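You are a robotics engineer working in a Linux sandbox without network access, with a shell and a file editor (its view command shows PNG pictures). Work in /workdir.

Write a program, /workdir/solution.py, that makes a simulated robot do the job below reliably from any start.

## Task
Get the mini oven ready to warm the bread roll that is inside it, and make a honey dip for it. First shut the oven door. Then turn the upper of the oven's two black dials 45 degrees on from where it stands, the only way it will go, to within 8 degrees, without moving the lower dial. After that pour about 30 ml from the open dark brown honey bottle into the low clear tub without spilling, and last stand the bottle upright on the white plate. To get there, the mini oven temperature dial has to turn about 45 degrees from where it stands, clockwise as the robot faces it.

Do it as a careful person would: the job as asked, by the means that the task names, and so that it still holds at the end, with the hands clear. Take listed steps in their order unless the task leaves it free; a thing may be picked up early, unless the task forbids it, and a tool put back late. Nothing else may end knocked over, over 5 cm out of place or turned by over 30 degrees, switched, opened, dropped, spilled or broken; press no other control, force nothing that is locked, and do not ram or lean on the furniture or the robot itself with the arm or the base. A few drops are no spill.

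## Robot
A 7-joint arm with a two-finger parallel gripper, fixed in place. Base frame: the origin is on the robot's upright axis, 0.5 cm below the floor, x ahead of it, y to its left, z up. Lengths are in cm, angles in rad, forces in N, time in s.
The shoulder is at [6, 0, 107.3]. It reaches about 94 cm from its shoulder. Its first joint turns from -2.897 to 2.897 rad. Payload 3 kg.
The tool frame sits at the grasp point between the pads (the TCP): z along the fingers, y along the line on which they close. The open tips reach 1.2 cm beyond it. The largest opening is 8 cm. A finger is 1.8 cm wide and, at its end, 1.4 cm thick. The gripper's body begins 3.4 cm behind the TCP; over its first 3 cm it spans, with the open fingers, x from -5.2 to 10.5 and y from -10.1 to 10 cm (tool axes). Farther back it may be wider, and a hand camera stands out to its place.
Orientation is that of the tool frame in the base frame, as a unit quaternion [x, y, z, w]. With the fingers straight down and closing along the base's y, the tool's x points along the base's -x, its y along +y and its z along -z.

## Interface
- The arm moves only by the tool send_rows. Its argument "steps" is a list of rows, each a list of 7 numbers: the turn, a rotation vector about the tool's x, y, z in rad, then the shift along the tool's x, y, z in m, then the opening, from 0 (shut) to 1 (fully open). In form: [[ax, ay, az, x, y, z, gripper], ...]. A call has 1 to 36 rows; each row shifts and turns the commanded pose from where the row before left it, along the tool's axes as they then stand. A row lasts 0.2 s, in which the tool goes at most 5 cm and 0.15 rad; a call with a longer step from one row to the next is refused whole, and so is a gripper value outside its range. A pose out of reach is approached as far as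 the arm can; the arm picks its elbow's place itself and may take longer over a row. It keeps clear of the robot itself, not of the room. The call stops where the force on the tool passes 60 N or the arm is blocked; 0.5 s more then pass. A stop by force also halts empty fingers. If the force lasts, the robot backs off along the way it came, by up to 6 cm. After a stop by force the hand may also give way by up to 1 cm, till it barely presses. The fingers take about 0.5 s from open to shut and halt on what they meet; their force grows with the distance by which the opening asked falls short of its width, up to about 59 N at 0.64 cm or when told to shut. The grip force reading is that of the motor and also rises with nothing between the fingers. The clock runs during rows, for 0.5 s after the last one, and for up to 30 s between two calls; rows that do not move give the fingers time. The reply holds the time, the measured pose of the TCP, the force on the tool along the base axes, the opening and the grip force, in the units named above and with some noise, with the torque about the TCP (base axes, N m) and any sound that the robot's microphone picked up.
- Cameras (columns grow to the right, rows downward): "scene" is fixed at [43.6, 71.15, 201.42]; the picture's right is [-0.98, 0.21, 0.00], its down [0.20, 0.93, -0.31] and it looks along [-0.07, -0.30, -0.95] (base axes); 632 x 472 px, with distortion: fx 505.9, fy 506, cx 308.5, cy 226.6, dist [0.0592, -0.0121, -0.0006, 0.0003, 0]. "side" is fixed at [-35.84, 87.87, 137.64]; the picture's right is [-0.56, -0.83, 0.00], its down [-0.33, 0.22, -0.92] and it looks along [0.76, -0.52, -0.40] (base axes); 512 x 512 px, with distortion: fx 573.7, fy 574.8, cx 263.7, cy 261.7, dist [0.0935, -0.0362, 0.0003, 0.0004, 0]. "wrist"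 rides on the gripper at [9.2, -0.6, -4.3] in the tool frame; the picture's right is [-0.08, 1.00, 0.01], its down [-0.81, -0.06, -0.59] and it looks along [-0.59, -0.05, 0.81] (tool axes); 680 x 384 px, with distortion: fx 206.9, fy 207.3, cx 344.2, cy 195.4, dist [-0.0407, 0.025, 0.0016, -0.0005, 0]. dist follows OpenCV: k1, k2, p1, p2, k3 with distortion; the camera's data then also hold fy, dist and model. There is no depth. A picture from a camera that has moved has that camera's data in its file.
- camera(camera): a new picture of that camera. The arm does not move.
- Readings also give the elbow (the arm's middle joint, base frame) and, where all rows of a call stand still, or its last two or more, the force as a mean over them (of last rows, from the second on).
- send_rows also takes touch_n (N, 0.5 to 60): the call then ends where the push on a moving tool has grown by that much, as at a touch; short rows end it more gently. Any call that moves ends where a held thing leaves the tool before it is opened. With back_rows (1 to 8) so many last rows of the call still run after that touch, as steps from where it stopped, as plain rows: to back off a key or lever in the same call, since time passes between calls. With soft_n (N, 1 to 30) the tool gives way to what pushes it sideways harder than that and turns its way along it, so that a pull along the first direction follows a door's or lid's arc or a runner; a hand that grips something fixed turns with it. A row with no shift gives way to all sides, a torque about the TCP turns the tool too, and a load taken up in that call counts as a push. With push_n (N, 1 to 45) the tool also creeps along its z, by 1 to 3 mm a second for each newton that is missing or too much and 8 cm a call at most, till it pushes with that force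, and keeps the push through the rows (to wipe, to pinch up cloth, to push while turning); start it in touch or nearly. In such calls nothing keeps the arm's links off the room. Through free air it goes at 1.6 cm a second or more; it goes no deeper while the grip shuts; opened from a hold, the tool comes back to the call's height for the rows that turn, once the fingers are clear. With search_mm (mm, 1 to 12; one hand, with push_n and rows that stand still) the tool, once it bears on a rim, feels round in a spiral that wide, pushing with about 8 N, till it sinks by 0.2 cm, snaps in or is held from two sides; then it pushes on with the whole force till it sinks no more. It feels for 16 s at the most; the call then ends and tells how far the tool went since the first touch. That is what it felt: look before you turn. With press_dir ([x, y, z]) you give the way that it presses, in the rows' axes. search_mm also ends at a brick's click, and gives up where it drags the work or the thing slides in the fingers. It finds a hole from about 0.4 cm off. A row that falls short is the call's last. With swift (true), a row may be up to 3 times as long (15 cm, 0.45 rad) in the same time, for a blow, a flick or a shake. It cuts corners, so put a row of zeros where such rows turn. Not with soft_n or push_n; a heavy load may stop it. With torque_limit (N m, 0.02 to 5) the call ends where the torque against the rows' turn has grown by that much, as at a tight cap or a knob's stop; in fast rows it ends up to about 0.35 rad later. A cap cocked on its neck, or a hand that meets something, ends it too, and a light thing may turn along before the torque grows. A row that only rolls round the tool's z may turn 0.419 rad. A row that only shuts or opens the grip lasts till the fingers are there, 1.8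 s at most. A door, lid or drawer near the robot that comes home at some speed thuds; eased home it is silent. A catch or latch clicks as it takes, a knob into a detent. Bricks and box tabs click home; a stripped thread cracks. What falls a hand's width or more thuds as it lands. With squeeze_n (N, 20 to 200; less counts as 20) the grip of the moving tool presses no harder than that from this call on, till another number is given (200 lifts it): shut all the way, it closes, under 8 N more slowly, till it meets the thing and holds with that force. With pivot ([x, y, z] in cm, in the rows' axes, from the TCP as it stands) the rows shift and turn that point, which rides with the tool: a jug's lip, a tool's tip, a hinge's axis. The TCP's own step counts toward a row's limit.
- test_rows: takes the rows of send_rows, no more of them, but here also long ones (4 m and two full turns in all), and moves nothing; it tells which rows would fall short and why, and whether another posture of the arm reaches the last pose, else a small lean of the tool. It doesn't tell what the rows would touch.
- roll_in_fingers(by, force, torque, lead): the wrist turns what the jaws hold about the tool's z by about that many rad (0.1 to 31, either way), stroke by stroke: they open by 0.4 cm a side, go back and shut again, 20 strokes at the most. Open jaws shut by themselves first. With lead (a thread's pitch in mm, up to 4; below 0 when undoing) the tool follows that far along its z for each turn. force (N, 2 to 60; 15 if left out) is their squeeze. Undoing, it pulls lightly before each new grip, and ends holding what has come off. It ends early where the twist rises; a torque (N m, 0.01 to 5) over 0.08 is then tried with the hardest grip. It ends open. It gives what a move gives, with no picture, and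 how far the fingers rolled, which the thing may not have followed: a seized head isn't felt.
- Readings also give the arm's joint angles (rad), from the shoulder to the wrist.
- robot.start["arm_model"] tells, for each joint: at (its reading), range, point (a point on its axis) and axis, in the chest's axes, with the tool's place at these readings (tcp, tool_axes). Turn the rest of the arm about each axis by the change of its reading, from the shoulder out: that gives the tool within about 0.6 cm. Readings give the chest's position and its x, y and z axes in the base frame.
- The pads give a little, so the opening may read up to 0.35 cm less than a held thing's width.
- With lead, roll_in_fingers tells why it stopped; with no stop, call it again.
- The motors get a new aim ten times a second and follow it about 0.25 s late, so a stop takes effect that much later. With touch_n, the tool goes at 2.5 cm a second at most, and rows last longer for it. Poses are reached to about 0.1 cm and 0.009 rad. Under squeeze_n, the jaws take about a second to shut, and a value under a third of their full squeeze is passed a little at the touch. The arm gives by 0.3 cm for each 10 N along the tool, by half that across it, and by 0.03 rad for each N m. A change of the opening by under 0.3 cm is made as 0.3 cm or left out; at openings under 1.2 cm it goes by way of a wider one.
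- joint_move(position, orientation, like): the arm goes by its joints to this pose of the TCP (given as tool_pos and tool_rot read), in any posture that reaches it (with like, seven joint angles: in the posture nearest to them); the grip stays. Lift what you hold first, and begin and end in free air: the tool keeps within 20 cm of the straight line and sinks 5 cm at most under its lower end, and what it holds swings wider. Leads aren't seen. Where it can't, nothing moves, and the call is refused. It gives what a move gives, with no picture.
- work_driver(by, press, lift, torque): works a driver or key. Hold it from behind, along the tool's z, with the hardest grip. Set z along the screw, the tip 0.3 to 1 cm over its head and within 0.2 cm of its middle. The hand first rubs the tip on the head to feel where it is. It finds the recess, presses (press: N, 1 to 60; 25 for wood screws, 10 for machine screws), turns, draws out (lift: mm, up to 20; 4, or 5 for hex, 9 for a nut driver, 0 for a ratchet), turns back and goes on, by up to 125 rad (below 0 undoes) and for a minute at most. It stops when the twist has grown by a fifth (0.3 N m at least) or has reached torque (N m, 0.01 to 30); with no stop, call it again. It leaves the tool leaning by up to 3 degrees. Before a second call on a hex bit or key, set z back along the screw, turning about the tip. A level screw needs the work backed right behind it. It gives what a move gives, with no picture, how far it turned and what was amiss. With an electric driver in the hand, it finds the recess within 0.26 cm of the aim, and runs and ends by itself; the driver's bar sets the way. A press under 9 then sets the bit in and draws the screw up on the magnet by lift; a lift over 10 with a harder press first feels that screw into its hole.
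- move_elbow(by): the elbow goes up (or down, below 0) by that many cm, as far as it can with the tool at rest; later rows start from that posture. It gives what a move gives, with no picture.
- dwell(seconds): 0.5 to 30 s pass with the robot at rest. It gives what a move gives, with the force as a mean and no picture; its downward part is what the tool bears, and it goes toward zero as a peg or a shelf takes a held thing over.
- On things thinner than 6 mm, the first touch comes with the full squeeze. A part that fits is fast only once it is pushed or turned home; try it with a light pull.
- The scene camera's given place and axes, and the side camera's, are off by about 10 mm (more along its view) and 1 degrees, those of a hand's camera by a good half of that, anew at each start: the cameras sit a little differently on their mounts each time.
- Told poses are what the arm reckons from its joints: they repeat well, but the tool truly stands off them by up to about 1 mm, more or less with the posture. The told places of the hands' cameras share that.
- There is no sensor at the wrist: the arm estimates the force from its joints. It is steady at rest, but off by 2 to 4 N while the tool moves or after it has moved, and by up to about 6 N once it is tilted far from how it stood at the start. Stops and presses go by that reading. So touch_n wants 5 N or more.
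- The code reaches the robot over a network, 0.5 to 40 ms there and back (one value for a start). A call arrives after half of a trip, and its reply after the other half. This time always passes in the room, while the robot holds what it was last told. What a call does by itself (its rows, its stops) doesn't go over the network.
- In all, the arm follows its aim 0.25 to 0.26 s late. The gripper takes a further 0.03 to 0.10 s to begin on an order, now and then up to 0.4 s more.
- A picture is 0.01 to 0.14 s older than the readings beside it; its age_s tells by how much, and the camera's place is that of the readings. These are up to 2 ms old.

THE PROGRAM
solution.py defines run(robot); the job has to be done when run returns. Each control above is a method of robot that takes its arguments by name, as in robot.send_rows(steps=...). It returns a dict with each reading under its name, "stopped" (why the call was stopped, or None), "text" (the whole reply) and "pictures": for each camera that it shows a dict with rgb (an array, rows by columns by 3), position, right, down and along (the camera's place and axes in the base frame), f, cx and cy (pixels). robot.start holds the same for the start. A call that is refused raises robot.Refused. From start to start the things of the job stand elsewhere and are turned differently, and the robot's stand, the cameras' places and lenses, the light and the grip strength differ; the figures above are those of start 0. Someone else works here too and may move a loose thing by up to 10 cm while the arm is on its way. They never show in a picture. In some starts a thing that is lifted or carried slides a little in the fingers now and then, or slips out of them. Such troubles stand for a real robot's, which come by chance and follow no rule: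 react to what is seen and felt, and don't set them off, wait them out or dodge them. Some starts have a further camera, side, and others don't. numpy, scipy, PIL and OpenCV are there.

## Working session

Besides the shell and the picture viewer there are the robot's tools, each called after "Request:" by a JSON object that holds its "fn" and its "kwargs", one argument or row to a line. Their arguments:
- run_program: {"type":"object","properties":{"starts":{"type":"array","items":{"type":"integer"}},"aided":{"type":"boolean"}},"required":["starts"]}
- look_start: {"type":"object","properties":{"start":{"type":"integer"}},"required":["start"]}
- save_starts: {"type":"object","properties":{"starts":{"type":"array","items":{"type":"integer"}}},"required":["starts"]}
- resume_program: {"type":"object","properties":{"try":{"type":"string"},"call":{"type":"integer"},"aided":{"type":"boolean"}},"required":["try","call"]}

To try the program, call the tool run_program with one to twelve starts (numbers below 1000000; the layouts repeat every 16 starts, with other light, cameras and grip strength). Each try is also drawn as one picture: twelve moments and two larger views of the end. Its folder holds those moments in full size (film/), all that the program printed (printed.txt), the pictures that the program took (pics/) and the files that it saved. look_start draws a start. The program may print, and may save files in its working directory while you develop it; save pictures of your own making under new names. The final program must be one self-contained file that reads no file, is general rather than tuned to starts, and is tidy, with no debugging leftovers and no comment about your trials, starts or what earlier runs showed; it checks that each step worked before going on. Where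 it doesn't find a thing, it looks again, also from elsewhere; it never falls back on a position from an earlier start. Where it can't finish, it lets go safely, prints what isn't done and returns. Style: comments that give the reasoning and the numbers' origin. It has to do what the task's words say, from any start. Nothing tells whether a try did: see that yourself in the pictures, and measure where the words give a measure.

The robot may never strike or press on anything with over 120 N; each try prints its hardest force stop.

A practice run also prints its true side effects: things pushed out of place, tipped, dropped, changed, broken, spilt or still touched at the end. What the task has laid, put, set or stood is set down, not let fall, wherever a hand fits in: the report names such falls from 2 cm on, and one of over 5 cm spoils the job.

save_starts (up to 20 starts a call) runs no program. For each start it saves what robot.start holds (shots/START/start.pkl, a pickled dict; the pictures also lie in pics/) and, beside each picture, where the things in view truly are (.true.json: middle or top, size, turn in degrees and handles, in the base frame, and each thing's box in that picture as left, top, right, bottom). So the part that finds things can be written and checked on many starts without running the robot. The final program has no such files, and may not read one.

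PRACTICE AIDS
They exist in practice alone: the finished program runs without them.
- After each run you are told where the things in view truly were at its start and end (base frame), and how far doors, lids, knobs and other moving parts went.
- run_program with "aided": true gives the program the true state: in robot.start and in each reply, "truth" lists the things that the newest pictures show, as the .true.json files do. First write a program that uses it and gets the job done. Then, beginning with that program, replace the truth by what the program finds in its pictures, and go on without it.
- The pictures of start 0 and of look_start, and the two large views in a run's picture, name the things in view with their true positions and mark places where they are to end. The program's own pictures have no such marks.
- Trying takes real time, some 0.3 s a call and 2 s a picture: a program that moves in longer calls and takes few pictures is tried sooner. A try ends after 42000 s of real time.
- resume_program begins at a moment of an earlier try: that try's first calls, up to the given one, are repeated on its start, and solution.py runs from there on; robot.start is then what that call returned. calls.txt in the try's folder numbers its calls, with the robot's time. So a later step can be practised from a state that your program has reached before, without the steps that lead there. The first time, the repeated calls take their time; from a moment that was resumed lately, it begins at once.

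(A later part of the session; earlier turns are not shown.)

Request:
{"fn": "run_program", "kwargs": {
  "starts": [500,501,502,503,504,505,506,507,508,509,510,511]
}}

```text
start 500: the program ran to its end; ended at 274 s after 177 calls; force stops 0; side effects: none; picture: runs/033_start500/film.png
truly, at the start (base frame, cm): mini oven door middle [8.8, 62.2, 92.6], turned to 88.0 degrees (shut 0.0, open 88.0); mini oven temperature dial middle [32.6, 56.4, 109.2], turned to -0.0 degrees (shut 0.0, open 270.0); honey bottle middle [31.6, 44.3, 98.8], turned 92.0 degrees; portion tub middle [47.1, 30.1, 90.0], turned 115.0 degrees; side plate middle [68.7, 25.9, 88.0], turned 137.0 degrees; mini oven timer dial middle [32.6, 56.4, 99.3], turned to -0.0 degrees (shut 0.0, open 270.0)
truly, at the end (base frame, cm): mini oven door middle [16.6, 71.5, 104.3], turned to -0.0 degrees (shut 0.0, open 88.0); mini oven temperature dial middle [32.6, 56.4, 109.2], turned to 44.8 degrees (shut 0.0, open 270.0); honey bottle middle [68.7, 25.8, 96.4], turned 56.0 degrees; portion tub middle [47.1, 30.1, 90.0], turned 115.0 degrees; side plate middle [68.8, 26.0, 88.0], turned 137.0 degrees; toaster browning dial middle [56.0, 40.6, 90.9], turned to 100.0 degrees (shut 0.0, open 250.0); toaster cancel button middle [51.8, 44.5, 90.9], slid to -0.0 (shut 0.0, open 0.2); toaster lever middle [61.1, 51.2, 100.0], slid to -0.0 (shut 0.0, open 7.8); toaster middle [63.1, 53.7, 96.7], turned -40.0 degrees; mini oven timer dial middle [32.6, 56.4, 99.3], turned to -0.0 degrees (shut 0.0, open 270.0); kitchen timer dial middle [83.1, 37.6, 92.1], turned to 0.0 degrees (shut 0.0, open 355.0)
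truly, parts that move: mini oven door turns from 0 (shut) to 88 (open) degrees: 88 at the start, -0 to 88 on the way, -0 at the end; mini oven temperature dial turns from 0 (shut) to 270 (open) degrees: -0 at the start, -0 to 44.8 on the way, 44.8 at the end; mini oven timer dial turns from 0 (shut) to 270 (open) degrees: -0 at the start, -0 to -0 on the way, -0 at the end; toaster browning dial turns from 0 (shut) to 250 (open) degrees: 100 at the start, 100 to 100 on the way, 100 at the end; toaster cancel button slides from 0 (shut) to 2 (open) mm: -0 at the start, -0 to -0 on the way, -0 at the end; toaster lever slides from 0 (shut) to 78 (open) mm: -0 at the start, -0 to -0 on the way, -0 at the end; kitchen timer dial turns from 0 (shut) to 355 (open) degrees: 0 at the start, 0 to 0 on the way, 0 at the end
Done, with about 28 ml of honey in the tub.

start 501: the program ran to its end; ended at 280 s after 173 calls; force stops 0; side effects: none; picture: runs/033_start501/film.png
truly, at the start (base frame, cm): mini oven door middle [13.7, 65.5, 85.5], turned to 88.0 degrees (shut 0.0, open 88.0); mini oven temperature dial middle [36.0, 56.9, 101.7], turned to -0.0 degrees (shut 0.0, open 270.0); honey bottle middle [28.5, 49.8, 91.6], turned -27.0 degrees; portion tub middle [47.4, 30.8, 88.7], turned 164.0 degrees; side plate middle [68.4, 22.6, 86.8], turned 134.0 degrees; mini oven timer dial middle [36.0, 56.9, 92.1], turned to -0.0 degrees (shut 0.0, open 270.0); toaster cancel button middle [53.4, 43.7, 89.3], slid to -0.0 (shut 0.0, open 0.2)
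truly, at the end (base frame, cm): mini oven door middle [22.3, 73.6, 96.9], turned to -0.0 degrees (shut 0.0, open 88.0); mini oven temperature dial middle [36.0, 56.9, 101.7], turned to 45.4 degrees (shut 0.0, open 270.0); honey bottle middle [68.1, 22.6, 95.0], turned -56.0 degrees; portion tub middle [47.4, 30.8, 88.7], turned 164.0 degrees; side plate middle [68.4, 22.6, 86.8], turned 134.0 degrees; toaster browning dial middle [57.3, 39.0, 89.3], turned to 100.0 degrees (shut 0.0, open 250.0); toaster cancel button middle [53.4, 43.7, 89.3], slid to -0.0 (shut 0.0, open 0.2); toaster lever middle [63.0, 48.4, 97.6], slid to -0.0 (shut 0.0, open 7.1); toaster middle [65.2, 50.5, 94.7], turned -47.0 degrees; slice of bread middle [83.6, 6.3, 87.0]; side plate middle [83.5, 6.2, 86.8], turned 133.0 degrees
truly, parts that move: mini oven door turns from 0 (shut) to 88 (open) degrees: 88 at the start, -0 to 88 on the way, -0 at the end; mini oven temperature dial turns from 0 (shut) to 270 (open) degrees: -0 at the start, -0 to 45.4 on the way, 45.4 at the end; mini oven timer dial turns from 0 (shut) to 270 (open) degrees: -0 at the start, -0 to -0 on the way, -0 at the end; toaster cancel button slides from 0 (shut) to 2 (open) mm: -0 at the start, -0 to -0 on the way, -0 at the end; toaster browning dial turns from 0 (shut) to 250 (open) degrees: 100 at the start, 100 to 100 on the way, 100 at the end; toaster lever slides from 0 (shut) to 71 (open) mm: -0 at the start, -0 to -0 on the way, -0 at the end; kitchen timer dial turns from 0 (shut) to 355 (open) degrees: 0 at the start, 0 to 0 on the way, 0 at the end
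Done, with about 29 ml of honey in the tub.

start 502: the program ran to its end; ended at 291 s after 181 calls; force stops 0; side effects: none; picture: runs/033_start502/film.png
truly, at the start (base frame, cm): mini oven door middle [7.6, 71.2, 82.5], turned to 88.0 degrees (shut 0.0, open 88.0); mini oven temperature dial middle [30.8, 65.6, 98.7], turned to -0.0 degrees (shut 0.0, open 270.0); honey bottle middle [28.0, 61.0, 88.5], turned -88.0 degrees; portion tub middle [46.4, 43.4, 86.7], turned 57.0 degrees; side plate middle [70.0, 42.1, 84.7], turned -150.0 degrees
truly, at the end (base frame, cm): mini oven door middle [15.1, 80.3, 93.9], turned to -0.0 degrees (shut 0.0, open 88.0); mini oven temperature dial middle [30.8, 65.6, 98.7], turned to 45.0 degrees (shut 0.0, open 270.0); honey bottle middle [69.7, 41.7, 93.0], turned -115.0 degrees; portion tub middle [46.4, 43.4, 86.7], turned 57.0 degrees; side plate middle [70.0, 42.1, 84.7], turned -150.0 degrees; toaster browning dial middle [55.2, 50.3, 87.3], turned to 100.0 degrees (shut 0.0, open 250.0); toaster lever middle [60.0, 60.8, 95.4], slid to -0.0 (shut 0.0, open 7.0); slice of bread middle [86.0, 21.9, 85.0]; side plate middle [86.0, 21.8, 84.7], turned 141.0 degrees; toaster middle [62.0, 63.2, 92.5], turned -39.0 degrees; kitchen timer dial middle [83.8, 56.8, 88.7], turned to 0.0 degrees (shut 0.0, open 355.0); jar lid middle [95.2, 6.8, 98.1], turned 138.0 degrees
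truly, parts that move: mini oven door turns from 0 (shut) to 88 (open) degrees: 88 at the start, -0 to 88 on the way, -0 at the end; mini oven temperature dial turns from 0 (shut) to 270 (open) degrees: -0 at the start, -0 to 45 on the way, 45 at the end; mini oven timer dial turns from 0 (shut) to 270 (open) degrees: -0 at the start, -0 to -0 on the way, -0 at the end; toaster browning dial turns from 0 (shut) to 250 (open) degrees: 100 at the start, 100 to 100 on the way, 100 at the end; toaster lever slides from 0 (shut) to 70 (open) mm: -0 at the start, -0 to -0 on the way, -0 at the end; toaster cancel button slides from 0 (shut) to 2 (open) mm: -0 at the start, -0 to -0 on the way, -0 at the end; kitchen timer dial turns from 0 (shut) to 355 (open) degrees: 0 at the start, 0 to 0 on the way, 0 at the end
Done, with about 29 ml of honey in the tub.

start 503: the program ran to its end; ended at 272 s after 173 calls; force stops 0; side effects: none; picture: runs/033_start503/film.png
truly, at the start (base frame, cm): mini oven door middle [34.1, 64.7, 88.7], turned to 88.0 degrees (shut 0.0, open 88.0); mini oven temperature dial middle [45.3, 42.1, 105.8], turned to -0.0 degrees (shut 0.0, open 270.0); honey bottle middle [49.9, 33.9, 95.1], turned 27.0 degrees; portion tub middle [37.6, 14.1, 93.2], turned 91.0 degrees; side plate middle [48.2, -6.8, 91.1], turned -79.0 degrees; mini oven timer dial middle [45.3, 42.1, 95.7], turned to -0.0 degrees (shut 0.0, open 270.0); toaster lever middle [60.2, 16.3, 104.2], slid to -0.0 (shut 0.0, open 8.5); toaster cancel button middle [49.1, 19.3, 94.3], slid to -0.0 (shut 0.0, open 0.2); toaster browning dial middle [48.8, 13.1, 94.3], turned to 100.0 degrees (shut 0.0, open 250.0); toaster middle [63.4, 16.3, 100.7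], turned -90.0 degrees; bread roll middle [63.0, 65.3, 100.5]
truly, at the end (base frame, cm): mini oven door middle [46.6, 64.8, 100.8], turned to -0.0 degrees (shut 0.0, open 88.0); mini oven temperature dial middle [45.3, 42.1, 105.8], turned to 44.9 degrees (shut 0.0, open 270.0); honey bottle middle [48.3, -7.0, 99.8], turned -105.0 degrees; portion tub middle [37.6, 14.1, 93.2], turned 91.0 degrees; side plate middle [48.2, -6.8, 91.1], turned -79.0 degrees; toaster browning dial middle [48.8, 13.1, 94.3], turned to 100.0 degrees (shut 0.0, open 250.0); toaster cancel button middle [49.1, 19.3, 94.3], slid to -0.0 (shut 0.0, open 0.2); toaster lever middle [60.2, 16.3, 104.2], slid to -0.0 (shut 0.0, open 8.5); toaster middle [63.4, 16.3, 100.7], turned -90.0 degrees; mini oven timer dial middle [45.3, 42.1, 95.7], turned to -0.0 degrees (shut 0.0, open 270.0); glue box middle [71.4, -0.8, 101.4], turned -9.0 degrees; kitchen timer dial middle [67.7, -12.7, 95.0], turned to 0.0 degrees (shut 0.0, open 355.0); kitchen timer middle [67.7, -12.7, 91.9], turned -120.0 degrees
truly, parts that move: mini oven door turns from 0 (shut) to 88 (open) degrees: 88 at the start, -0 to 88 on the way, -0 at the end; mini oven temperature dial turns from 0 (shut) to 270 (open) degrees: -0 at the start, -0 to 44.9 on the way, 44.9 at the end; mini oven timer dial turns from 0 (shut) to 270 (open) degrees: -0 at the start, -0 to -0 on the way, -0 at the end; toaster lever slides from 0 (shut) to 85 (open) mm: -0 at the start, -0 to -0 on the way, -0 at the end; toaster cancel button slides from 0 (shut) to 2 (open) mm: -0 at the start, -0 to -0 on the way, -0 at the end; toaster browning dial turns from 0 (shut) to 250 (open) degrees: 100 at the start, 100 to 100 on the way, 100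 at the end; kitchen timer dial turns from 0 (shut) to 355 (open) degrees: 0 at the start, 0 to 0 on the way, 0 at the end
Done, with about 29 ml of honey in the tub.

start 504: the program ran to its end; ended at 375 s after 220 calls; force stops 0; side effects: none; picture: runs/033_start504/film.png
truly, at the start (base frame, cm): mini oven door middle [10.6, 66.2, 84.3], turned to 88.0 degrees (shut 0.0, open 88.0); mini oven temperature dial middle [33.9, 60.7, 100.5], turned to -0.0 degrees (shut 0.0, open 270.0); honey bottle middle [35.9, 51.2, 90.3], turned 42.0 degrees; portion tub middle [52.5, 40.5, 88.5], turned -16.0 degrees; side plate middle [70.2, 32.2, 86.5], turned 154.0 degrees
truly, at the end (base frame, cm): mini oven door middle [18.1, 75.3, 95.7], turned to -0.0 degrees (shut 0.0, open 88.0); mini oven temperature dial middle [33.9, 60.7, 100.5], turned to 44.7 degrees (shut 0.0, open 270.0); honey bottle middle [69.9, 32.4, 94.8], turned 8.0 degrees; portion tub middle [52.5, 40.5, 88.5], turned -16.0 degrees; side plate middle [70.2, 32.2, 86.5], turned 154.0 degrees; toaster browning dial middle [56.8, 45.3, 89.2], turned to 100.0 degrees (shut 0.0, open 250.0); toaster cancel button middle [52.6, 49.3, 89.2], slid to -0.0 (shut 0.0, open 0.2); toaster lever middle [61.7, 55.9, 97.8], slid to -0.0 (shut 0.0, open 7.4); toaster middle [63.7, 58.4, 94.7], turned -39.0 degrees; mini oven timer dial middle [33.9, 60.7, 90.8], turned to -0.0 degrees (shut 0.0, open 270.0); slice of bread middle [88.0, 17.0, 86.8]
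truly, parts that move: mini oven door turns from 0 (shut) to 88 (open) degrees: 88 at the start, -0 to 88 on the way, -0 at the end; mini oven temperature dial turns from 0 (shut) to 270 (open) degrees: -0 at the start, -0 to 44.7 on the way, 44.7 at the end; mini oven timer dial turns from 0 (shut) to 270 (open) degrees: -0 at the start, -0 to -0 on the way, -0 at the end; toaster browning dial turns from 0 (shut) to 250 (open) degrees: 100 at the start, 100 to 100 on the way, 100 at the end; toaster cancel button slides from 0 (shut) to 2 (open) mm: -0 at the start, -0 to -0 on the way, -0 at the end; toaster lever slides from 0 (shut) to 74 (open) mm: -0 at the start, -0 to -0 on the way, -0 at the end; kitchen timer dial turns from 0 (shut) to 355 (open) degrees: 0 at the start, 0 to 0 on the way, 0 at the end
Done, with about 32 ml of honey in the tub.

start 505: the program ran to its end; ended at 381 s after 231 calls; force stops 0; side effects: none; picture: runs/033_start505/film.png
truly, at the start (base frame, cm): mini oven door middle [21.4, 66.8, 86.1], turned to 88.0 degrees (shut 0.0, open 88.0); mini oven temperature dial middle [43.5, 56.4, 102.7], turned to -0.0 degrees (shut 0.0, open 270.0); honey bottle middle [39.1, 47.8, 92.3], turned -80.0 degrees; portion tub middle [56.0, 25.2, 90.4], turned -23.0 degrees; side plate middle [73.6, 19.6, 88.4], turned 119.0 degrees
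truly, at the end (base frame, cm): mini oven door middle [30.8, 74.4, 97.8], turned to -0.0 degrees (shut 0.0, open 88.0); mini oven temperature dial middle [43.5, 56.4, 102.7], turned to 45.2 degrees (shut 0.0, open 270.0); honey bottle middle [73.6, 19.5, 96.8], turned -124.0 degrees; portion tub middle [56.0, 25.2, 90.4], turned -23.0 degrees; side plate middle [73.6, 19.6, 88.4], turned 119.0 degrees; toaster browning dial middle [65.9, 36.4, 91.4], turned to 100.0 degrees (shut 0.0, open 250.0); toaster cancel button middle [62.1, 41.6, 91.4], slid to -0.0 (shut 0.0, open 0.2); toaster lever middle [72.1, 45.6, 100.9], slid to -0.0 (shut 0.0, open 8.1); toaster middle [74.4, 47.5, 97.5], turned -51.0 degrees; mini oven timer dial middle [43.5, 56.4, 92.8], turned to -0.0 degrees (shut 0.0, open 270.0); kitchen timer dial middle [91.5, 29.0, 92.0], turned to 0.0 degrees (shut 0.0, open 355.0)
truly, parts that move: mini oven door turns from 0 (shut) to 88 (open) degrees: 88 at the start, -0 to 88 on the way, -0 at the end; mini oven temperature dial turns from 0 (shut) to 270 (open) degrees: -0 at the start, -0 to 45.2 on the way, 45.2 at the end; mini oven timer dial turns from 0 (shut) to 270 (open) degrees: -0 at the start, -0 to -0 on the way, -0 at the end; toaster browning dial turns from 0 (shut) to 250 (open) degrees: 100 at the start, 100 to 100 on the way, 100 at the end; toaster lever slides from 0 (shut) to 81 (open) mm: -0 at the start, -0 to -0 on the way, -0 at the end; toaster cancel button slides from 0 (shut) to 2 (open) mm: -0 at the start, -0 to -0 on the way, -0 at the end; kitchen timer dial turns from 0 (shut) to 355 (open) degrees: 0 at the start, 0 to 0 on the way, 0 at the end
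Done, with about 32 ml of honey in the tub.

start 506: the program ran to its end; ended at 284 s after 183 calls; force stops 0; side effects: none; picture: runs/033_start506/film.png
truly, at the start (base frame, cm): mini oven door middle [18.4, 64.6, 87.1], turned to 88.0 degrees (shut 0.0, open 88.0); mini oven temperature dial middle [40.4, 54.6, 103.5], turned to -0.0 degrees (shut 0.0, open 270.0); honey bottle middle [35.1, 50.8, 93.3], turned 63.0 degrees; portion tub middle [47.1, 34.2, 89.2], turned -30.0 degrees; side plate middle [68.1, 13.4, 87.2], turned 46.0 degrees; toaster lever middle [67.1, 44.6, 98.1], slid to -0.0 (shut 0.0, open 7.2); toaster browning dial middle [60.9, 35.6, 89.8], turned to 100.0 degrees (shut 0.0, open 250.0); toaster cancel button middle [57.3, 40.4, 89.8], slid to -0.0 (shut 0.0, open 0.2)
truly, at the end (base frame, cm): mini oven door middle [27.6, 72.2, 98.7], turned to -0.0 degrees (shut 0.0, open 88.0); mini oven temperature dial middle [40.4, 54.6, 103.5], turned to 45.1 degrees (shut 0.0, open 270.0); honey bottle middle [68.1, 13.6, 95.5], turned 16.0 degrees; portion tub middle [47.1, 34.2, 89.2], turned -30.0 degrees; side plate middle [68.2, 13.4, 87.2], turned 46.0 degrees; toaster browning dial middle [60.9, 35.6, 89.8], turned to 100.0 degrees (shut 0.0, open 250.0); toaster cancel button middle [57.3, 40.4, 89.8], slid to -0.0 (shut 0.0, open 0.2); toaster lever middle [67.1, 44.6, 98.1], slid to -0.0 (shut 0.0, open 7.2)
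truly, parts that move: mini oven door turns from 0 (shut) to 88 (open) degrees: 88 at the start, -0 to 88 on the way, -0 at the end; mini oven temperature dial turns from 0 (shut) to 270 (open) degrees: -0 at the start, -0 to 45.1 on the way, 45.1 at the end; toaster lever slides from 0 (shut) to 72 (open) mm: -0 at the start, -0 to -0 on the way, -0 at the end; toaster browning dial turns from 0 (shut) to 250 (open) degrees: 100 at the start, 100 to 100 on the way, 100 at the end; toaster cancel button slides from 0 (shut) to 2 (open) mm: -0 at the start, -0 to -0 on the way, -0 at the end; mini oven timer dial turns from 0 (shut) to 270 (open) degrees: -0 at the start, -0 to -0 on the way, -0 at the end; kitchen timer dial turns from 0 (shut) to 355 (open) degrees: 0 at the start, 0 to 0 on the way, 0 at the end
Done, with about 29 ml of honey in the tub.

start 507: the program ran to its end; ended at 278 s after 177 calls; force stops 0; side effects: none; picture: runs/033_start507/film.png
truly, at the start (base frame, cm): mini oven door middle [21.9, 63.3, 83.3], turned to 88.0 degrees (shut 0.0, open 88.0); mini oven temperature dial middle [43.5, 53.2, 99.4], turned to 0.0 degrees (shut 0.0, open 270.0); honey bottle middle [48.4, 45.0, 89.3], turned 32.0 degrees; portion tub middle [51.1, 29.8, 87.5], turned -153.0 degrees; side plate middle [75.8, 19.7, 85.5], turned -108.0 degrees; toaster browning dial middle [63.6, 34.5, 88.0], turned to 100.0 degrees (shut 0.0, open 250.0); toaster lever middle [69.7, 42.9, 96.1], slid to -0.0 (shut 0.0, open 6.9)
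truly, at the end (base frame, cm): mini oven door middle [31.1, 70.7, 94.7], turned to -0.0 degrees (shut 0.0, open 88.0); mini oven temperature dial middle [43.5, 53.2, 99.4], turned to 45.3 degrees (shut 0.0, open 270.0); honey bottle middle [75.8, 19.6, 93.7], turned -31.0 degrees; portion tub middle [51.1, 29.8, 87.5], turned -153.0 degrees; side plate middle [75.7, 19.7, 85.5], turned -108.0 degrees; toaster browning dial middle [63.6, 34.5, 88.0], turned to 100.0 degrees (shut 0.0, open 250.0); toaster cancel button middle [60.4, 38.9, 88.0], slid to -0.0 (shut 0.0, open 0.2); toaster lever middle [69.7, 42.9, 96.1], slid to -0.0 (shut 0.0, open 6.9); toaster middle [72.0, 44.7, 93.2], turned -51.0 degrees; slice of bread middle [87.2, -0.4, 85.8]; side plate middle [87.1, -0.5, 85.5], turned 129.0 degrees; mini oven timer dial middle [43.5, 53.2, 89.8], turned to -0.0 degrees (shut 0.0, open 270.0)
truly, parts that move: mini oven door turns from 0 (shut) to 88 (open) degrees: 88 at the start, -0 to 88 on the way, -0 at the end; mini oven temperature dial turns from 0 (shut) to 270 (open) degrees: 0 at the start, 0 to 45.3 on the way, 45.3 at the end; toaster browning dial turns from 0 (shut) to 250 (open) degrees: 100 at the start, 100 to 100 on the way, 100 at the end; toaster lever slides from 0 (shut) to 69 (open) mm: -0 at the start, -0 to -0 on the way, -0 at the end; mini oven timer dial turns from 0 (shut) to 270 (open) degrees: -0 at the start, -0 to -0 on the way, -0 at the end; toaster cancel button slides from 0 (shut) to 2 (open) mm: -0 at the start, -0 to -0 on the way, -0 at the end; kitchen timer dial turns from 0 (shut) to 355 (open) degrees: 0 at the start, 0 to 0 on the way, 0 at the end
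Done, with about 32 ml of honey in the tub.

start 508: the program ran to its end; ended at 279 s after 180 calls; force stops 0; side effects: none; picture: runs/033_start508/film.png
truly, at the start (base frame, cm): mini oven door middle [12.9, 63.3, 86.9], turned to 88.0 degrees (shut 0.0, open 88.0); mini oven temperature dial middle [35.5, 53.9, 103.6], turned to -0.0 degrees (shut 0.0, open 270.0); honey bottle middle [41.1, 47.9, 93.2], turned 111.0 degrees; portion tub middle [49.5, 28.8, 89.5], turned -105.0 degrees; side plate middle [65.8, 17.9, 87.4], turned -145.0 degrees; mini oven timer dial middle [35.5, 53.9, 93.7], turned to -0.0 degrees (shut 0.0, open 270.0)
truly, at the end (base frame, cm): mini oven door middle [22.0, 71.4, 98.7], turned to -0.0 degrees (shut 0.0, open 88.0); mini oven temperature dial middle [35.5, 53.9, 103.6], turned to 44.9 degrees (shut 0.0, open 270.0); honey bottle middle [65.5, 18.0, 95.9], turned 48.0 degrees; portion tub middle [49.5, 28.8, 89.5], turned -105.0 degrees; side plate middle [65.8, 17.9, 87.4], turned -145.0 degrees; toaster browning dial middle [56.0, 34.5, 90.1], turned to 100.0 degrees (shut 0.0, open 250.0); toaster cancel button middle [52.3, 39.1, 90.1], slid to -0.0 (shut 0.0, open 0.2); toaster lever middle [62.8, 44.5, 98.5], slid to -0.0 (shut 0.0, open 7.3); toaster middle [65.3, 46.7, 95.5], turned -48.0 degrees; mini oven timer dial middle [35.5, 53.9, 93.7], turned to -0.0 degrees (shut 0.0, open 270.0)
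truly, parts that move: mini oven door turns from 0 (shut) to 88 (open) degrees: 88 at the start, -0 to 88 on the way, -0 at the end; mini oven temperature dial turns from 0 (shut) to 270 (open) degrees: -0 at the start, -0 to 44.9 on the way, 44.9 at the end; mini oven timer dial turns from 0 (shut) to 270 (open) degrees: -0 at the start, -0 to -0 on the way, -0 at the end; toaster browning dial turns from 0 (shut) to 250 (open) degrees: 100 at the start, 100 to 100 on the way, 100 at the end; toaster cancel button slides from 0 (shut) to 2 (open) mm: -0 at the start, -0 to -0 on the way, -0 at the end; toaster lever slides from 0 (shut) to 73 (open) mm: -0 at the start, -0 to -0 on the way, -0 at the end; kitchen timer dial turns from 0 (shut) to 355 (open) degrees: 0 at the start, 0 to 0 on the way, 0 at the end
Done, with about 28 ml of honey in the tub.

start 509: the program ran to its end; ended at 380 s after 238 calls; force stops 0; side effects: none; picture: runs/033_start509/film.png
truly, at the start (base frame, cm): mini oven door middle [19.7, 63.9, 87.9], turned to 88.0 degrees (shut 0.0, open 88.0); mini oven temperature dial middle [42.2, 53.2, 104.9], turned to -0.0 degrees (shut 0.0, open 270.0); honey bottle middle [40.9, 44.5, 94.3], turned 87.0 degrees; portion tub middle [54.0, 31.5, 92.3], turned -66.0 degrees; side plate middle [76.4, 18.2, 90.3], turned -37.0 degrees
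truly, at the end (base frame, cm): mini oven door middle [29.3, 71.6, 99.9], turned to -0.0 degrees (shut 0.0, open 88.0); mini oven temperature dial middle [42.2, 53.2, 104.9], turned to 44.7 degrees (shut 0.0, open 270.0); honey bottle middle [76.3, 17.9, 98.9], turned 71.0 degrees; portion tub middle [54.0, 31.5, 92.3], turned -66.0 degrees; side plate middle [76.4, 18.2, 90.3], turned -37.0 degrees; toaster browning dial middle [62.2, 32.5, 93.0], turned to 100.0 degrees (shut 0.0, open 250.0); toaster lever middle [69.5, 42.2, 101.8], slid to -0.0 (shut 0.0, open 7.6); slice of bread middle [87.7, -3.3, 90.6]; side plate middle [87.7, -3.4, 90.3], turned 129.0 degrees; toaster middle [72.1, 44.2, 98.7], turned -51.0 degrees; kitchen timer dial middle [92.4, 21.7, 93.8], turned to 0.0 degrees (shut 0.0, open 355.0); kitchen timer middle [92.4, 21.7, 90.9], turned -32.0 degrees
truly, parts that move: mini oven door turns from 0 (shut) to 88 (open) degrees: 88 at the start, -0 to 88 on the way, -0 at the end; mini oven temperature dial turns from 0 (shut) to 270 (open) degrees: -0 at the start, -0 to 44.7 on the way, 44.7 at the end; mini oven timer dial turns from 0 (shut) to 270 (open) degrees: -0 at the start, -0 to -0 on the way, -0 at the end; toaster browning dial turns from 0 (shut) to 250 (open) degrees: 100 at the start, 100 to 100 on the way, 100 at the end; toaster lever slides from 0 (shut) to 76 (open) mm: -0 at the start, -0 to -0 on the way, -0 at the end; toaster cancel button slides from 0 (shut) to 2 (open) mm: -0 at the start, -0 to -0 on the way, -0 at the end; kitchen timer dial turns from 0 (shut) to 355 (open) degrees: 0 at the start, 0 to 0 on the way, 0 at the end
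Done, with about 31 ml of honey in the tub.

start 510: the program ran to its end; ended at 290 s after 186 calls; force stops 0; side effects: none; picture: runs/033_start510/film.png
truly, at the start (base frame, cm): mini oven door middle [16.0, 67.7, 84.9], turned to 88.0 degrees (shut 0.0, open 88.0); mini oven temperature dial middle [38.9, 60.8, 101.2], turned to 0.0 degrees (shut 0.0, open 270.0); honey bottle middle [42.6, 53.5, 91.0], turned 55.0 degrees; portion tub middle [52.2, 39.4, 89.1], turned 33.0 degrees; side plate middle [67.7, 24.6, 87.1], turned 60.0 degrees
truly, at the end (base frame, cm): mini oven door middle [24.0, 76.4, 96.4], turned to -0.0 degrees (shut 0.0, open 88.0); mini oven temperature dial middle [38.9, 60.8, 101.2], turned to 44.6 degrees (shut 0.0, open 270.0); honey bottle middle [67.5, 24.8, 95.4], turned -12.0 degrees; portion tub middle [52.2, 39.4, 89.1], turned 33.0 degrees; side plate middle [67.7, 24.6, 87.1], turned 60.0 degrees; toaster browning dial middle [61.4, 44.3, 90.1], turned to 100.0 degrees (shut 0.0, open 250.0); toaster cancel button middle [57.2, 48.7, 90.1], slid to -0.0 (shut 0.0, open 0.2); toaster lever middle [66.5, 54.3, 99.3], slid to -0.0 (shut 0.0, open 7.9); mustard pack middle [81.7, 45.2, 100.4], turned 165.0 degrees; toaster middle [68.6, 56.6, 96.1], turned -43.0 degrees; mini oven timer dial middle [38.9, 60.8, 91.5], turned to -0.0 degrees (shut 0.0, open 270.0)
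truly, parts that move: mini oven door turns from 0 (shut) to 88 (open) degrees: 88 at the start, -0 to 88 on the way, -0 at the end; mini oven temperature dial turns from 0 (shut) to 270 (open) degrees: 0 at the start, 0 to 44.6 on the way, 44.6 at the end; mini oven timer dial turns from 0 (shut) to 270 (open) degrees: -0 at the start, -0 to -0 on the way, -0 at the end; toaster browning dial turns from 0 (shut) to 250 (open) degrees: 100 at the start, 100 to 100 on the way, 100 at the end; toaster cancel button slides from 0 (shut) to 2 (open) mm: -0 at the start, -0 to -0 on the way, -0 at the end; toaster lever slides from 0 (shut) to 79 (open) mm: -0 at the start, -0 to -0 on the way, -0 at the end; kitchen timer dial turns from 0 (shut) to 355 (open) degrees: 0 at the start, 0 to 0 on the way, 0 at the end
Done, with about 32 ml of honey in the tub.

start 511: the program ran to its end; ended at 273 s after 180 calls; force stops 0; side effects: none; picture: runs/033_start511/film.png
truly, at the start (base frame, cm): mini oven door middle [24.1, 68.9, 92.1], turned to 88.0 degrees (shut 0.0, open 88.0); mini oven temperature dial middle [37.0, 48.5, 108.4], turned to -0.0 degrees (shut 0.0, open 270.0); honey bottle middle [39.9, 40.5, 98.2], turned 119.0 degrees; portion tub middle [34.5, 24.9, 88.9], turned 140.0 degrees; side plate middle [42.7, 2.6, 86.9], turned -175.0 degrees; mini oven timer dial middle [37.0, 48.5, 98.7], turned to -0.0 degrees (shut 0.0, open 270.0)
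truly, at the end (base frame, cm): mini oven door middle [36.0, 70.2, 103.6], turned to -0.0 degrees (shut 0.0, open 88.0); mini oven temperature dial middle [37.0, 48.5, 108.4], turned to 44.8 degrees (shut 0.0, open 270.0); honey bottle middle [42.6, 2.6, 95.2], turned 41.0 degrees; portion tub middle [34.5, 24.9, 88.9], turned 140.0 degrees; side plate middle [42.8, 2.6, 86.9], turned -175.0 degrees; toaster browning dial middle [43.8, 21.2, 89.6], turned to 100.0 degrees (shut 0.0, open 250.0); toaster cancel button middle [43.5, 27.5, 89.6], slid to -0.0 (shut 0.0, open 0.2); toaster lever middle [53.8, 25.5, 98.1], slid to -0.0 (shut 0.0, open 7.3); toaster middle [56.7, 25.8, 95.1], turned -84.0 degrees; mini oven timer dial middle [37.0, 48.5, 98.7], turned to -0.0 degrees (shut 0.0, open 270.0); kitchen timer dial middle [60.8, 5.6, 90.4], turned to 0.0 degrees (shut 0.0, open 355.0); kitchen timer middle [60.8, 5.6, 87.5], turned -112.0 degrees
truly, parts that move: mini oven door turns from 0 (shut) to 88 (open) degrees: 88 at the start, -0 to 88 on the way, -0 at the end; mini oven temperature dial turns from 0 (shut) to 270 (open) degrees: -0 at the start, -0 to 44.8 on the way, 44.8 at the end; mini oven timer dial turns from 0 (shut) to 270 (open) degrees: -0 at the start, -0 to -0 on the way, -0 at the end; toaster cancel button slides from 0 (shut) to 2 (open) mm: -0 at the start, -0 to -0 on the way, -0 at the end; toaster browning dial turns from 0 (shut) to 250 (open) degrees: 100 at the start, 100 to 100 on the way, 100 at the end; toaster lever slides from 0 (shut) to 73 (open) mm: -0 at the start, -0 to -0 on the way, -0 at the end; kitchen timer dial turns from 0 (shut) to 355 (open) degrees: 0 at the start, 0 to 0 on the way, 0 at the end
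Done, with about 29 ml of honey in the tub.
```

```bash
cd /workdir
python3 dev/lev2.py 033_start500:47.1,30.1,90.0 033_start501:47.4,30.8,88.7 033_start502:46.4,43.4,86.7 033_start503:37.6,14.1,93.2 033_start504:52.5,40.5,88.5 033_start505:56.0,25.2,90.4 033_start506:47.1,34.2,89.2 033_start507:51.1,29.8,87.5 033_start508:49.5,28.8,89.5 033_start509:54.0,31.5,92.3 033_start510:52.2,39.4,89.1 033_start511:34.5,24.9,88.9; for i in $(seq 500 511); do echo $i $(grep -c dwell runs/033_start$i/calls.txt) $(grep -c "left the tool" runs/033_start$i/calls.txt) $(grep -c "touch" runs/033_start$i/calls.txt); done; sed -n 60,66p runs/033_start504/calls.txt | cut -c1-200
```

```text
500 15 0 0
501 14 0 0
502 16 0 0
503 14 0 0
504 14 0 0
505 16 0 0
506 17 0 0
507 15 0 0
508 16 0 0
509 17 0 0
510 15 0 0
511 16 0 0
60 116.5 s camera
61 120.2 s joint_move
62 120.2 s camera
63 120.2 s camera
64 126.6 s joint_move
65 126.6 s camera
66 126.6 s camera
```

View /workdir/viz/b.png

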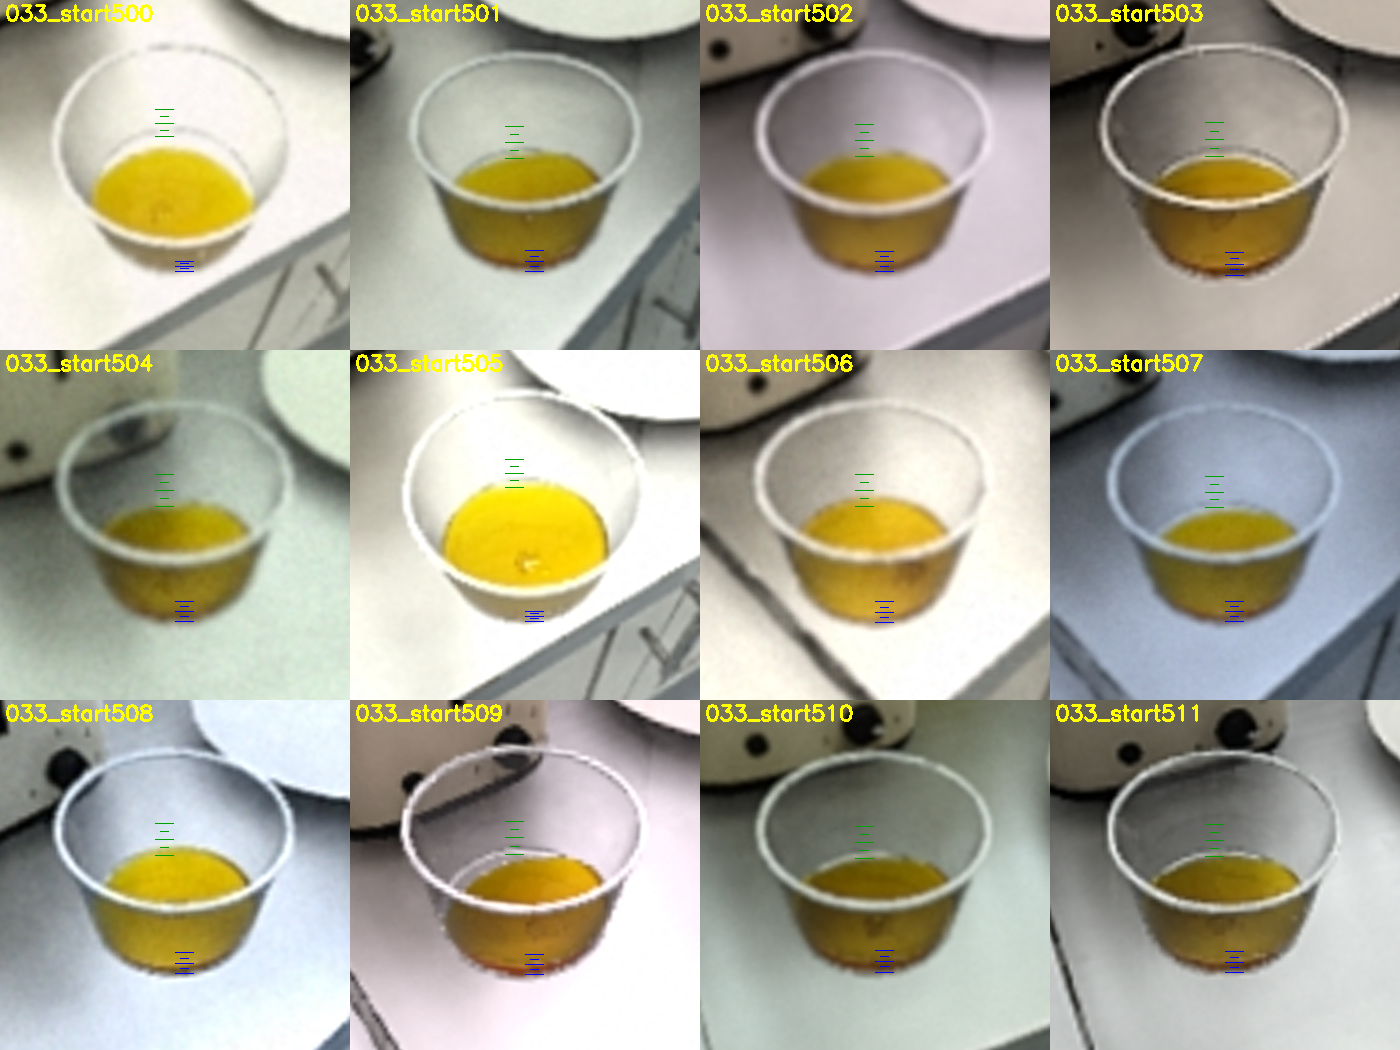

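View /workdir/runs/033_start509/film.png

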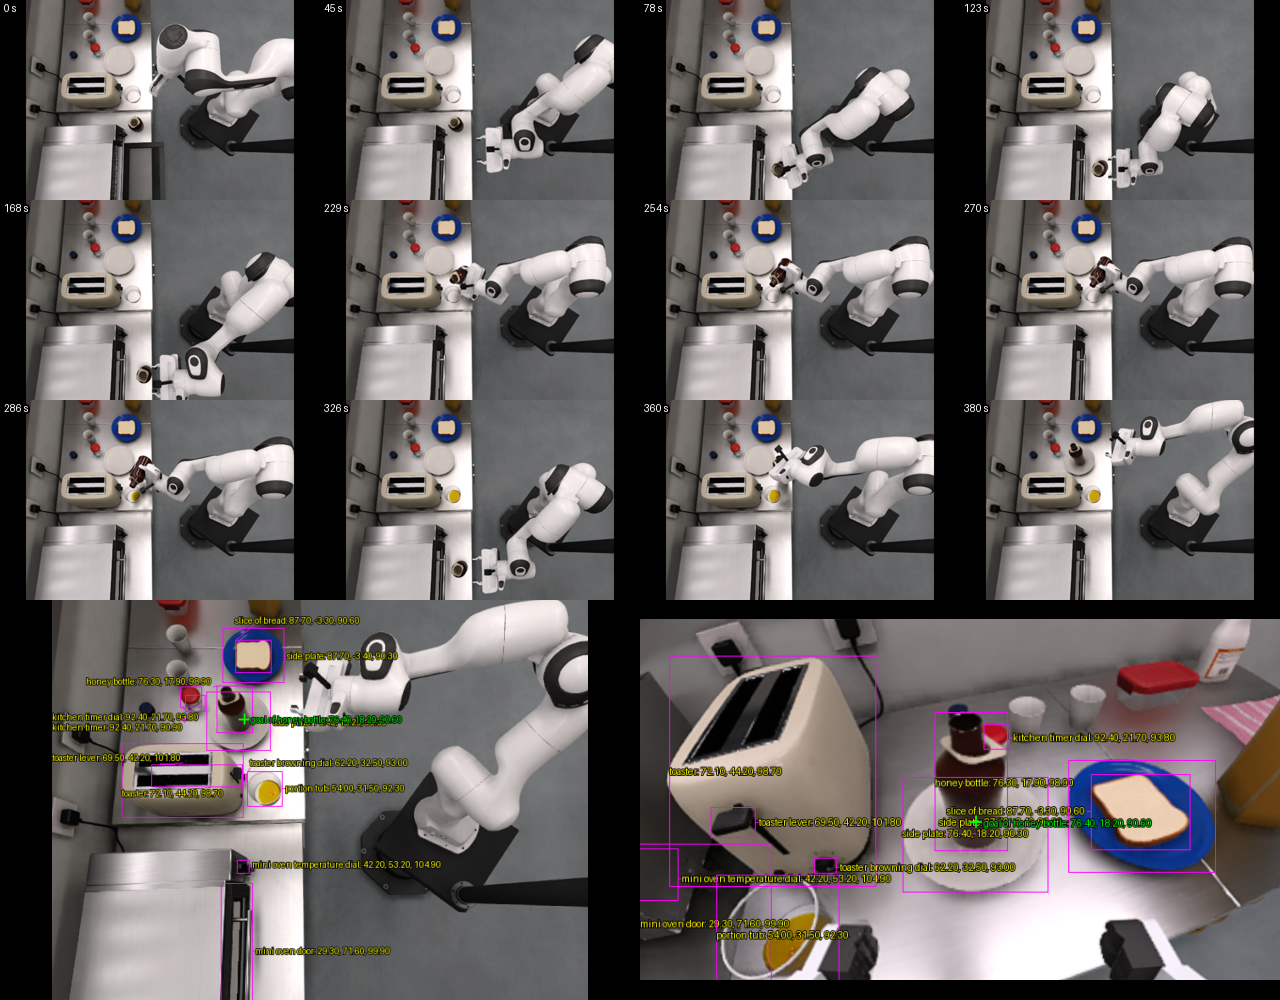

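```bash
cd /workdir && python3 - <<'E'
for n in range(500,512):
    L=[l.split() for l in open(f'runs/033_start{n}/calls.txt') if l[0].isdigit()]
    s=''.join({'camera':'c','joint_move':'J','send_rows':'r','dwell':'d'}.get(l[3],'?') for l in L)
    print(n,s[28:].replace('rrdc','N'), [' '.join(l[:9]) for l in L if len(l)>4][:3])
E
cat dev/mklev.py; grep -n "def jaws" -A 14 src/a_arm.py; grep -n "def try_move" -A 26 src/a_arm.py
```

```text
500 crrccrrrrrrrrrrccJcrJrrrrrrrJcJccJccJccrrccrrrrrrcNNNNNNNNNNNNNNNrrrrrrrccJccJccrrccrrrrrccrccrrrrrJcccc []
501 crrccrrrrrrrrrrccJcrJrrrrrrrJcJccJccJccrrccrrrrrrcNNNNNNNNNNNNNNrrrrrrrccJccJccrrccrrrrrccrccrrrrrJcccc []
502 rrccrrrrrrrrrrccJcrJrrrrrrrJcJccJccJccrrccrrrrrrcNNNNNNNNNNNNNNNNrrrrrrrrccJccJccrrccrrrrrccrccrrrrrJcccc []
503 rrccrrrrrrrrrrccJcrJrrrrrrrJcJccJccJccrrccrrrrrrcNNNNNNNNNNNNNNrrrrrrrrccJccJccrrccrrrrrccrccrrrrrJcccc []
504 rrccrrrrrrrrrrccJcrJrrrrrrrJcJccJccJccrrccrrrrrrcrrrrrrrrJccJccJccrrccrrrrrrrrrrccJccrrccrrrrrrcNNNNNNNNNNNNNNrrrrrrrrccJccJccrrccrrrrrccrccrrrrrJcccc []
505 crrccrrrrrrrrrrccJcrJrrrrrrrJcJccJccJccrrccrrrrrrcrrrrrrrrrJccJccJccrrccrrrrrrrrrrccJccrrccrrrrrrcNNNNNNNNNNNNNNNNrrrrrrrrrccJccJccrrccrrrrrccrccrrrrrJcccc []
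506 rrccrrrrrrrrrrccJcrJrrrrrrrJcJccJccJccrrccrrrrrcNNNNNNNNNNNNNNNNNrrrrrrrccJccJccrrccrrrrrccrccrrrrrJcccc []
507 rrccrrrrrrrrrrccJcrJrrrrrrrJcJccJccJccrrccrrrrrrcNNNNNNNNNNNNNNNrrrrrrrrccJccJccrrccrrrrrccrccrrrrrJcccc []
508 rrccrrrrrrrrrrccJcrJrrrrrrrJcJccJccJccrrccrrrrrrcNNNNNNNNNNNNNNNNrrrrrrrccJccJccrrccrrrrrccrccrrrrrJcccc []
509 rrccrrrrrrrrrrccJcrJrrrrrrrJcJccJccJccrrccrrrrrrJccJccJccrrccrrrrrrccJccrrccrrrrrrrrrrccJccrrccrrrrrrcNNNNNNNNNNNNNNNNNrrrrrrrrccJccJccrrccrrrrrccrccrrrrrJcccc []
510 rrccrrrrrrrrrrccJcrJrrrrrrrJcJccJccJccrrccrrrrrrcNNNNNNNNNNNNNNNrrrrrrrrccJccJccrrccrrrrrccrccrccrccrccrrrrrJcccc []
511 rrccrrrrrrrrrrccJcrJrrrrrrrJcJccJccJccrrccrrrrrrcNNNNNNNNNNNNNNNNrrrrrrrccJccJccrrccrrrrrccrccrrrrrJcccc []
# mklev.py run:x,y,z ... : builds a solution.py for resume_program at a try's end, which takes level views of the tub
exec(open('/workdir/dev/off.py').read())
import base64,zlib
D=[]
for a in sys.argv[1:]:
    run,c=a.split(':');n=int(run.split('start')[1]);arm,k,_=setup(n%16);c=np.array(eval(c));d=c-3*k.scale*UP-k.tub
    k.hinge=k.hinge+d;k.tub=k.tub+d;k.toaster=k.toaster+d;k.plate=k.plate+d;k.bottle=k.plate+.5*UP;k.door=0;k.toaster_size=np.array([1.13,1.08,1.08])
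    st=Fake(n%16).start
    for p in st['pictures'].values(): p.pop('rgb',None)
    D.append((json.load(open(f'runs/{run}/pics/000_wrist.json'))['f'],st,vars(k)))
blob=base64.b64encode(zlib.compress(json.dumps(D,default=lambda a:a.tolist()).encode())).decode()
LOW='''
def low_stage(k,camera,yaws):
    ways=[]
    for yaw,dip,roll,dist in itertools.product(yaws,(2,6,10,15),(0,-45,-90,-135,45,90,135,180),(15,18,22)):
        z=k.axes(yaw,dip)[:,2];C=pose(aim(z,np.cross(z,UP))@rot([0,0,np.radians(roll)]),k.tub+0.8*UP-dist*z)
        T=C@inv(camera);ways.append(Way([shifted(T,14*UP),T,shifted(T,14*UP)],0.15*dip+0.15*dist,(yaw,dip,roll,dist)))
    return ways,[Leg()]*3
'''
src=''.join(open(f).read() for f in sorted(glob.glob('src/*.py')))+LOW+f'''
import base64,zlib,json
def run(robot):
    f=robot.camera(camera="wrist")["pictures"]["wrist"]["f"]
    _,st,k=min(json.loads(zlib.decompress(base64.b64decode("{blob}"))),key=lambda d:abs(d[0]-f))
    robot.start.update(st);s=Job(robot);s.arm.rest(0.5)
    vars(s.k).update({{a:np.array(b) if isinstance(b,list) else b for a,b in k.items()}})
    w=s.approach([[low_stage(s.k,s.camera,(-75,-60,-40,-20,0,25))]],'tub');print(w.detail)
    s.arm.move(w.poses[1],step=1.5);s.arm.rest(0.5);s.picture('wrist')
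'''
open('solution.py','w').write(src);print([d[0] for d in D])
198:    def jaws(self, width, squeeze=200):
199-        """Three still rows cover the half second that the fingers take. A squeeze of 200 is no limit."""
200-        self.opening = width / 8
201-        self.reply = self.robot.send_rows(steps=[[0] * 6 + [self.opening]] * 3, squeeze_n=squeeze)
202-
203-    def rest(self, seconds):
204-        self.reply = self.robot.dwell(seconds=seconds)
205-
171:    def try_move(self, *poses, step=3.0, turn=0.1, **options):
172-        """Straight through the poses, at most step cm and turn rad a row, and 36 rows a call. False if stopped."""
173-        rows = self.rows(poses, step, turn)
174-        for k in range(0, len(rows), 36):
175-            self.reply = self.robot.send_rows(steps=rows[k:k + 36], **options)
176-            if self.reply["stopped"]:
177-                return False
178-        return True
179-
180-    def move(self, *poses, **options):
181-        """A move through free air: it has to arrive, within several times the arm's told accuracy.
182-        A hand that has given way to something starts off its aim, which a second go makes good."""
183-        for way in (poses, poses[-1:]):
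184-            if not self.try_move(*way, **options):
185-                raise Trouble(f"the arm was stopped on its way ({self.reply['stopped']})")
186-            miss = inv(self.tool) @ poses[-1]
187-            if np.linalg.norm(miss[:3, 3]) < 1.0 and np.linalg.norm(rotvec(miss[:3, :3])) < 0.06:
188-                return
189-        raise Trouble("the arm fell short of a pose")
190-
191-    def swing(self, goal, posture):
192-        self.reply = self.robot.joint_move(
193-            position=goal[:3, 3].tolist(), like=posture.tolist(),
194-            orientation=Rotation.from_matrix(goal[:3, :3]).as_quat().tolist())
195-        if self.reply["stopped"]:
196-            raise Trouble(f"the arm was stopped on its way ({self.reply['stopped']})")
197-
```

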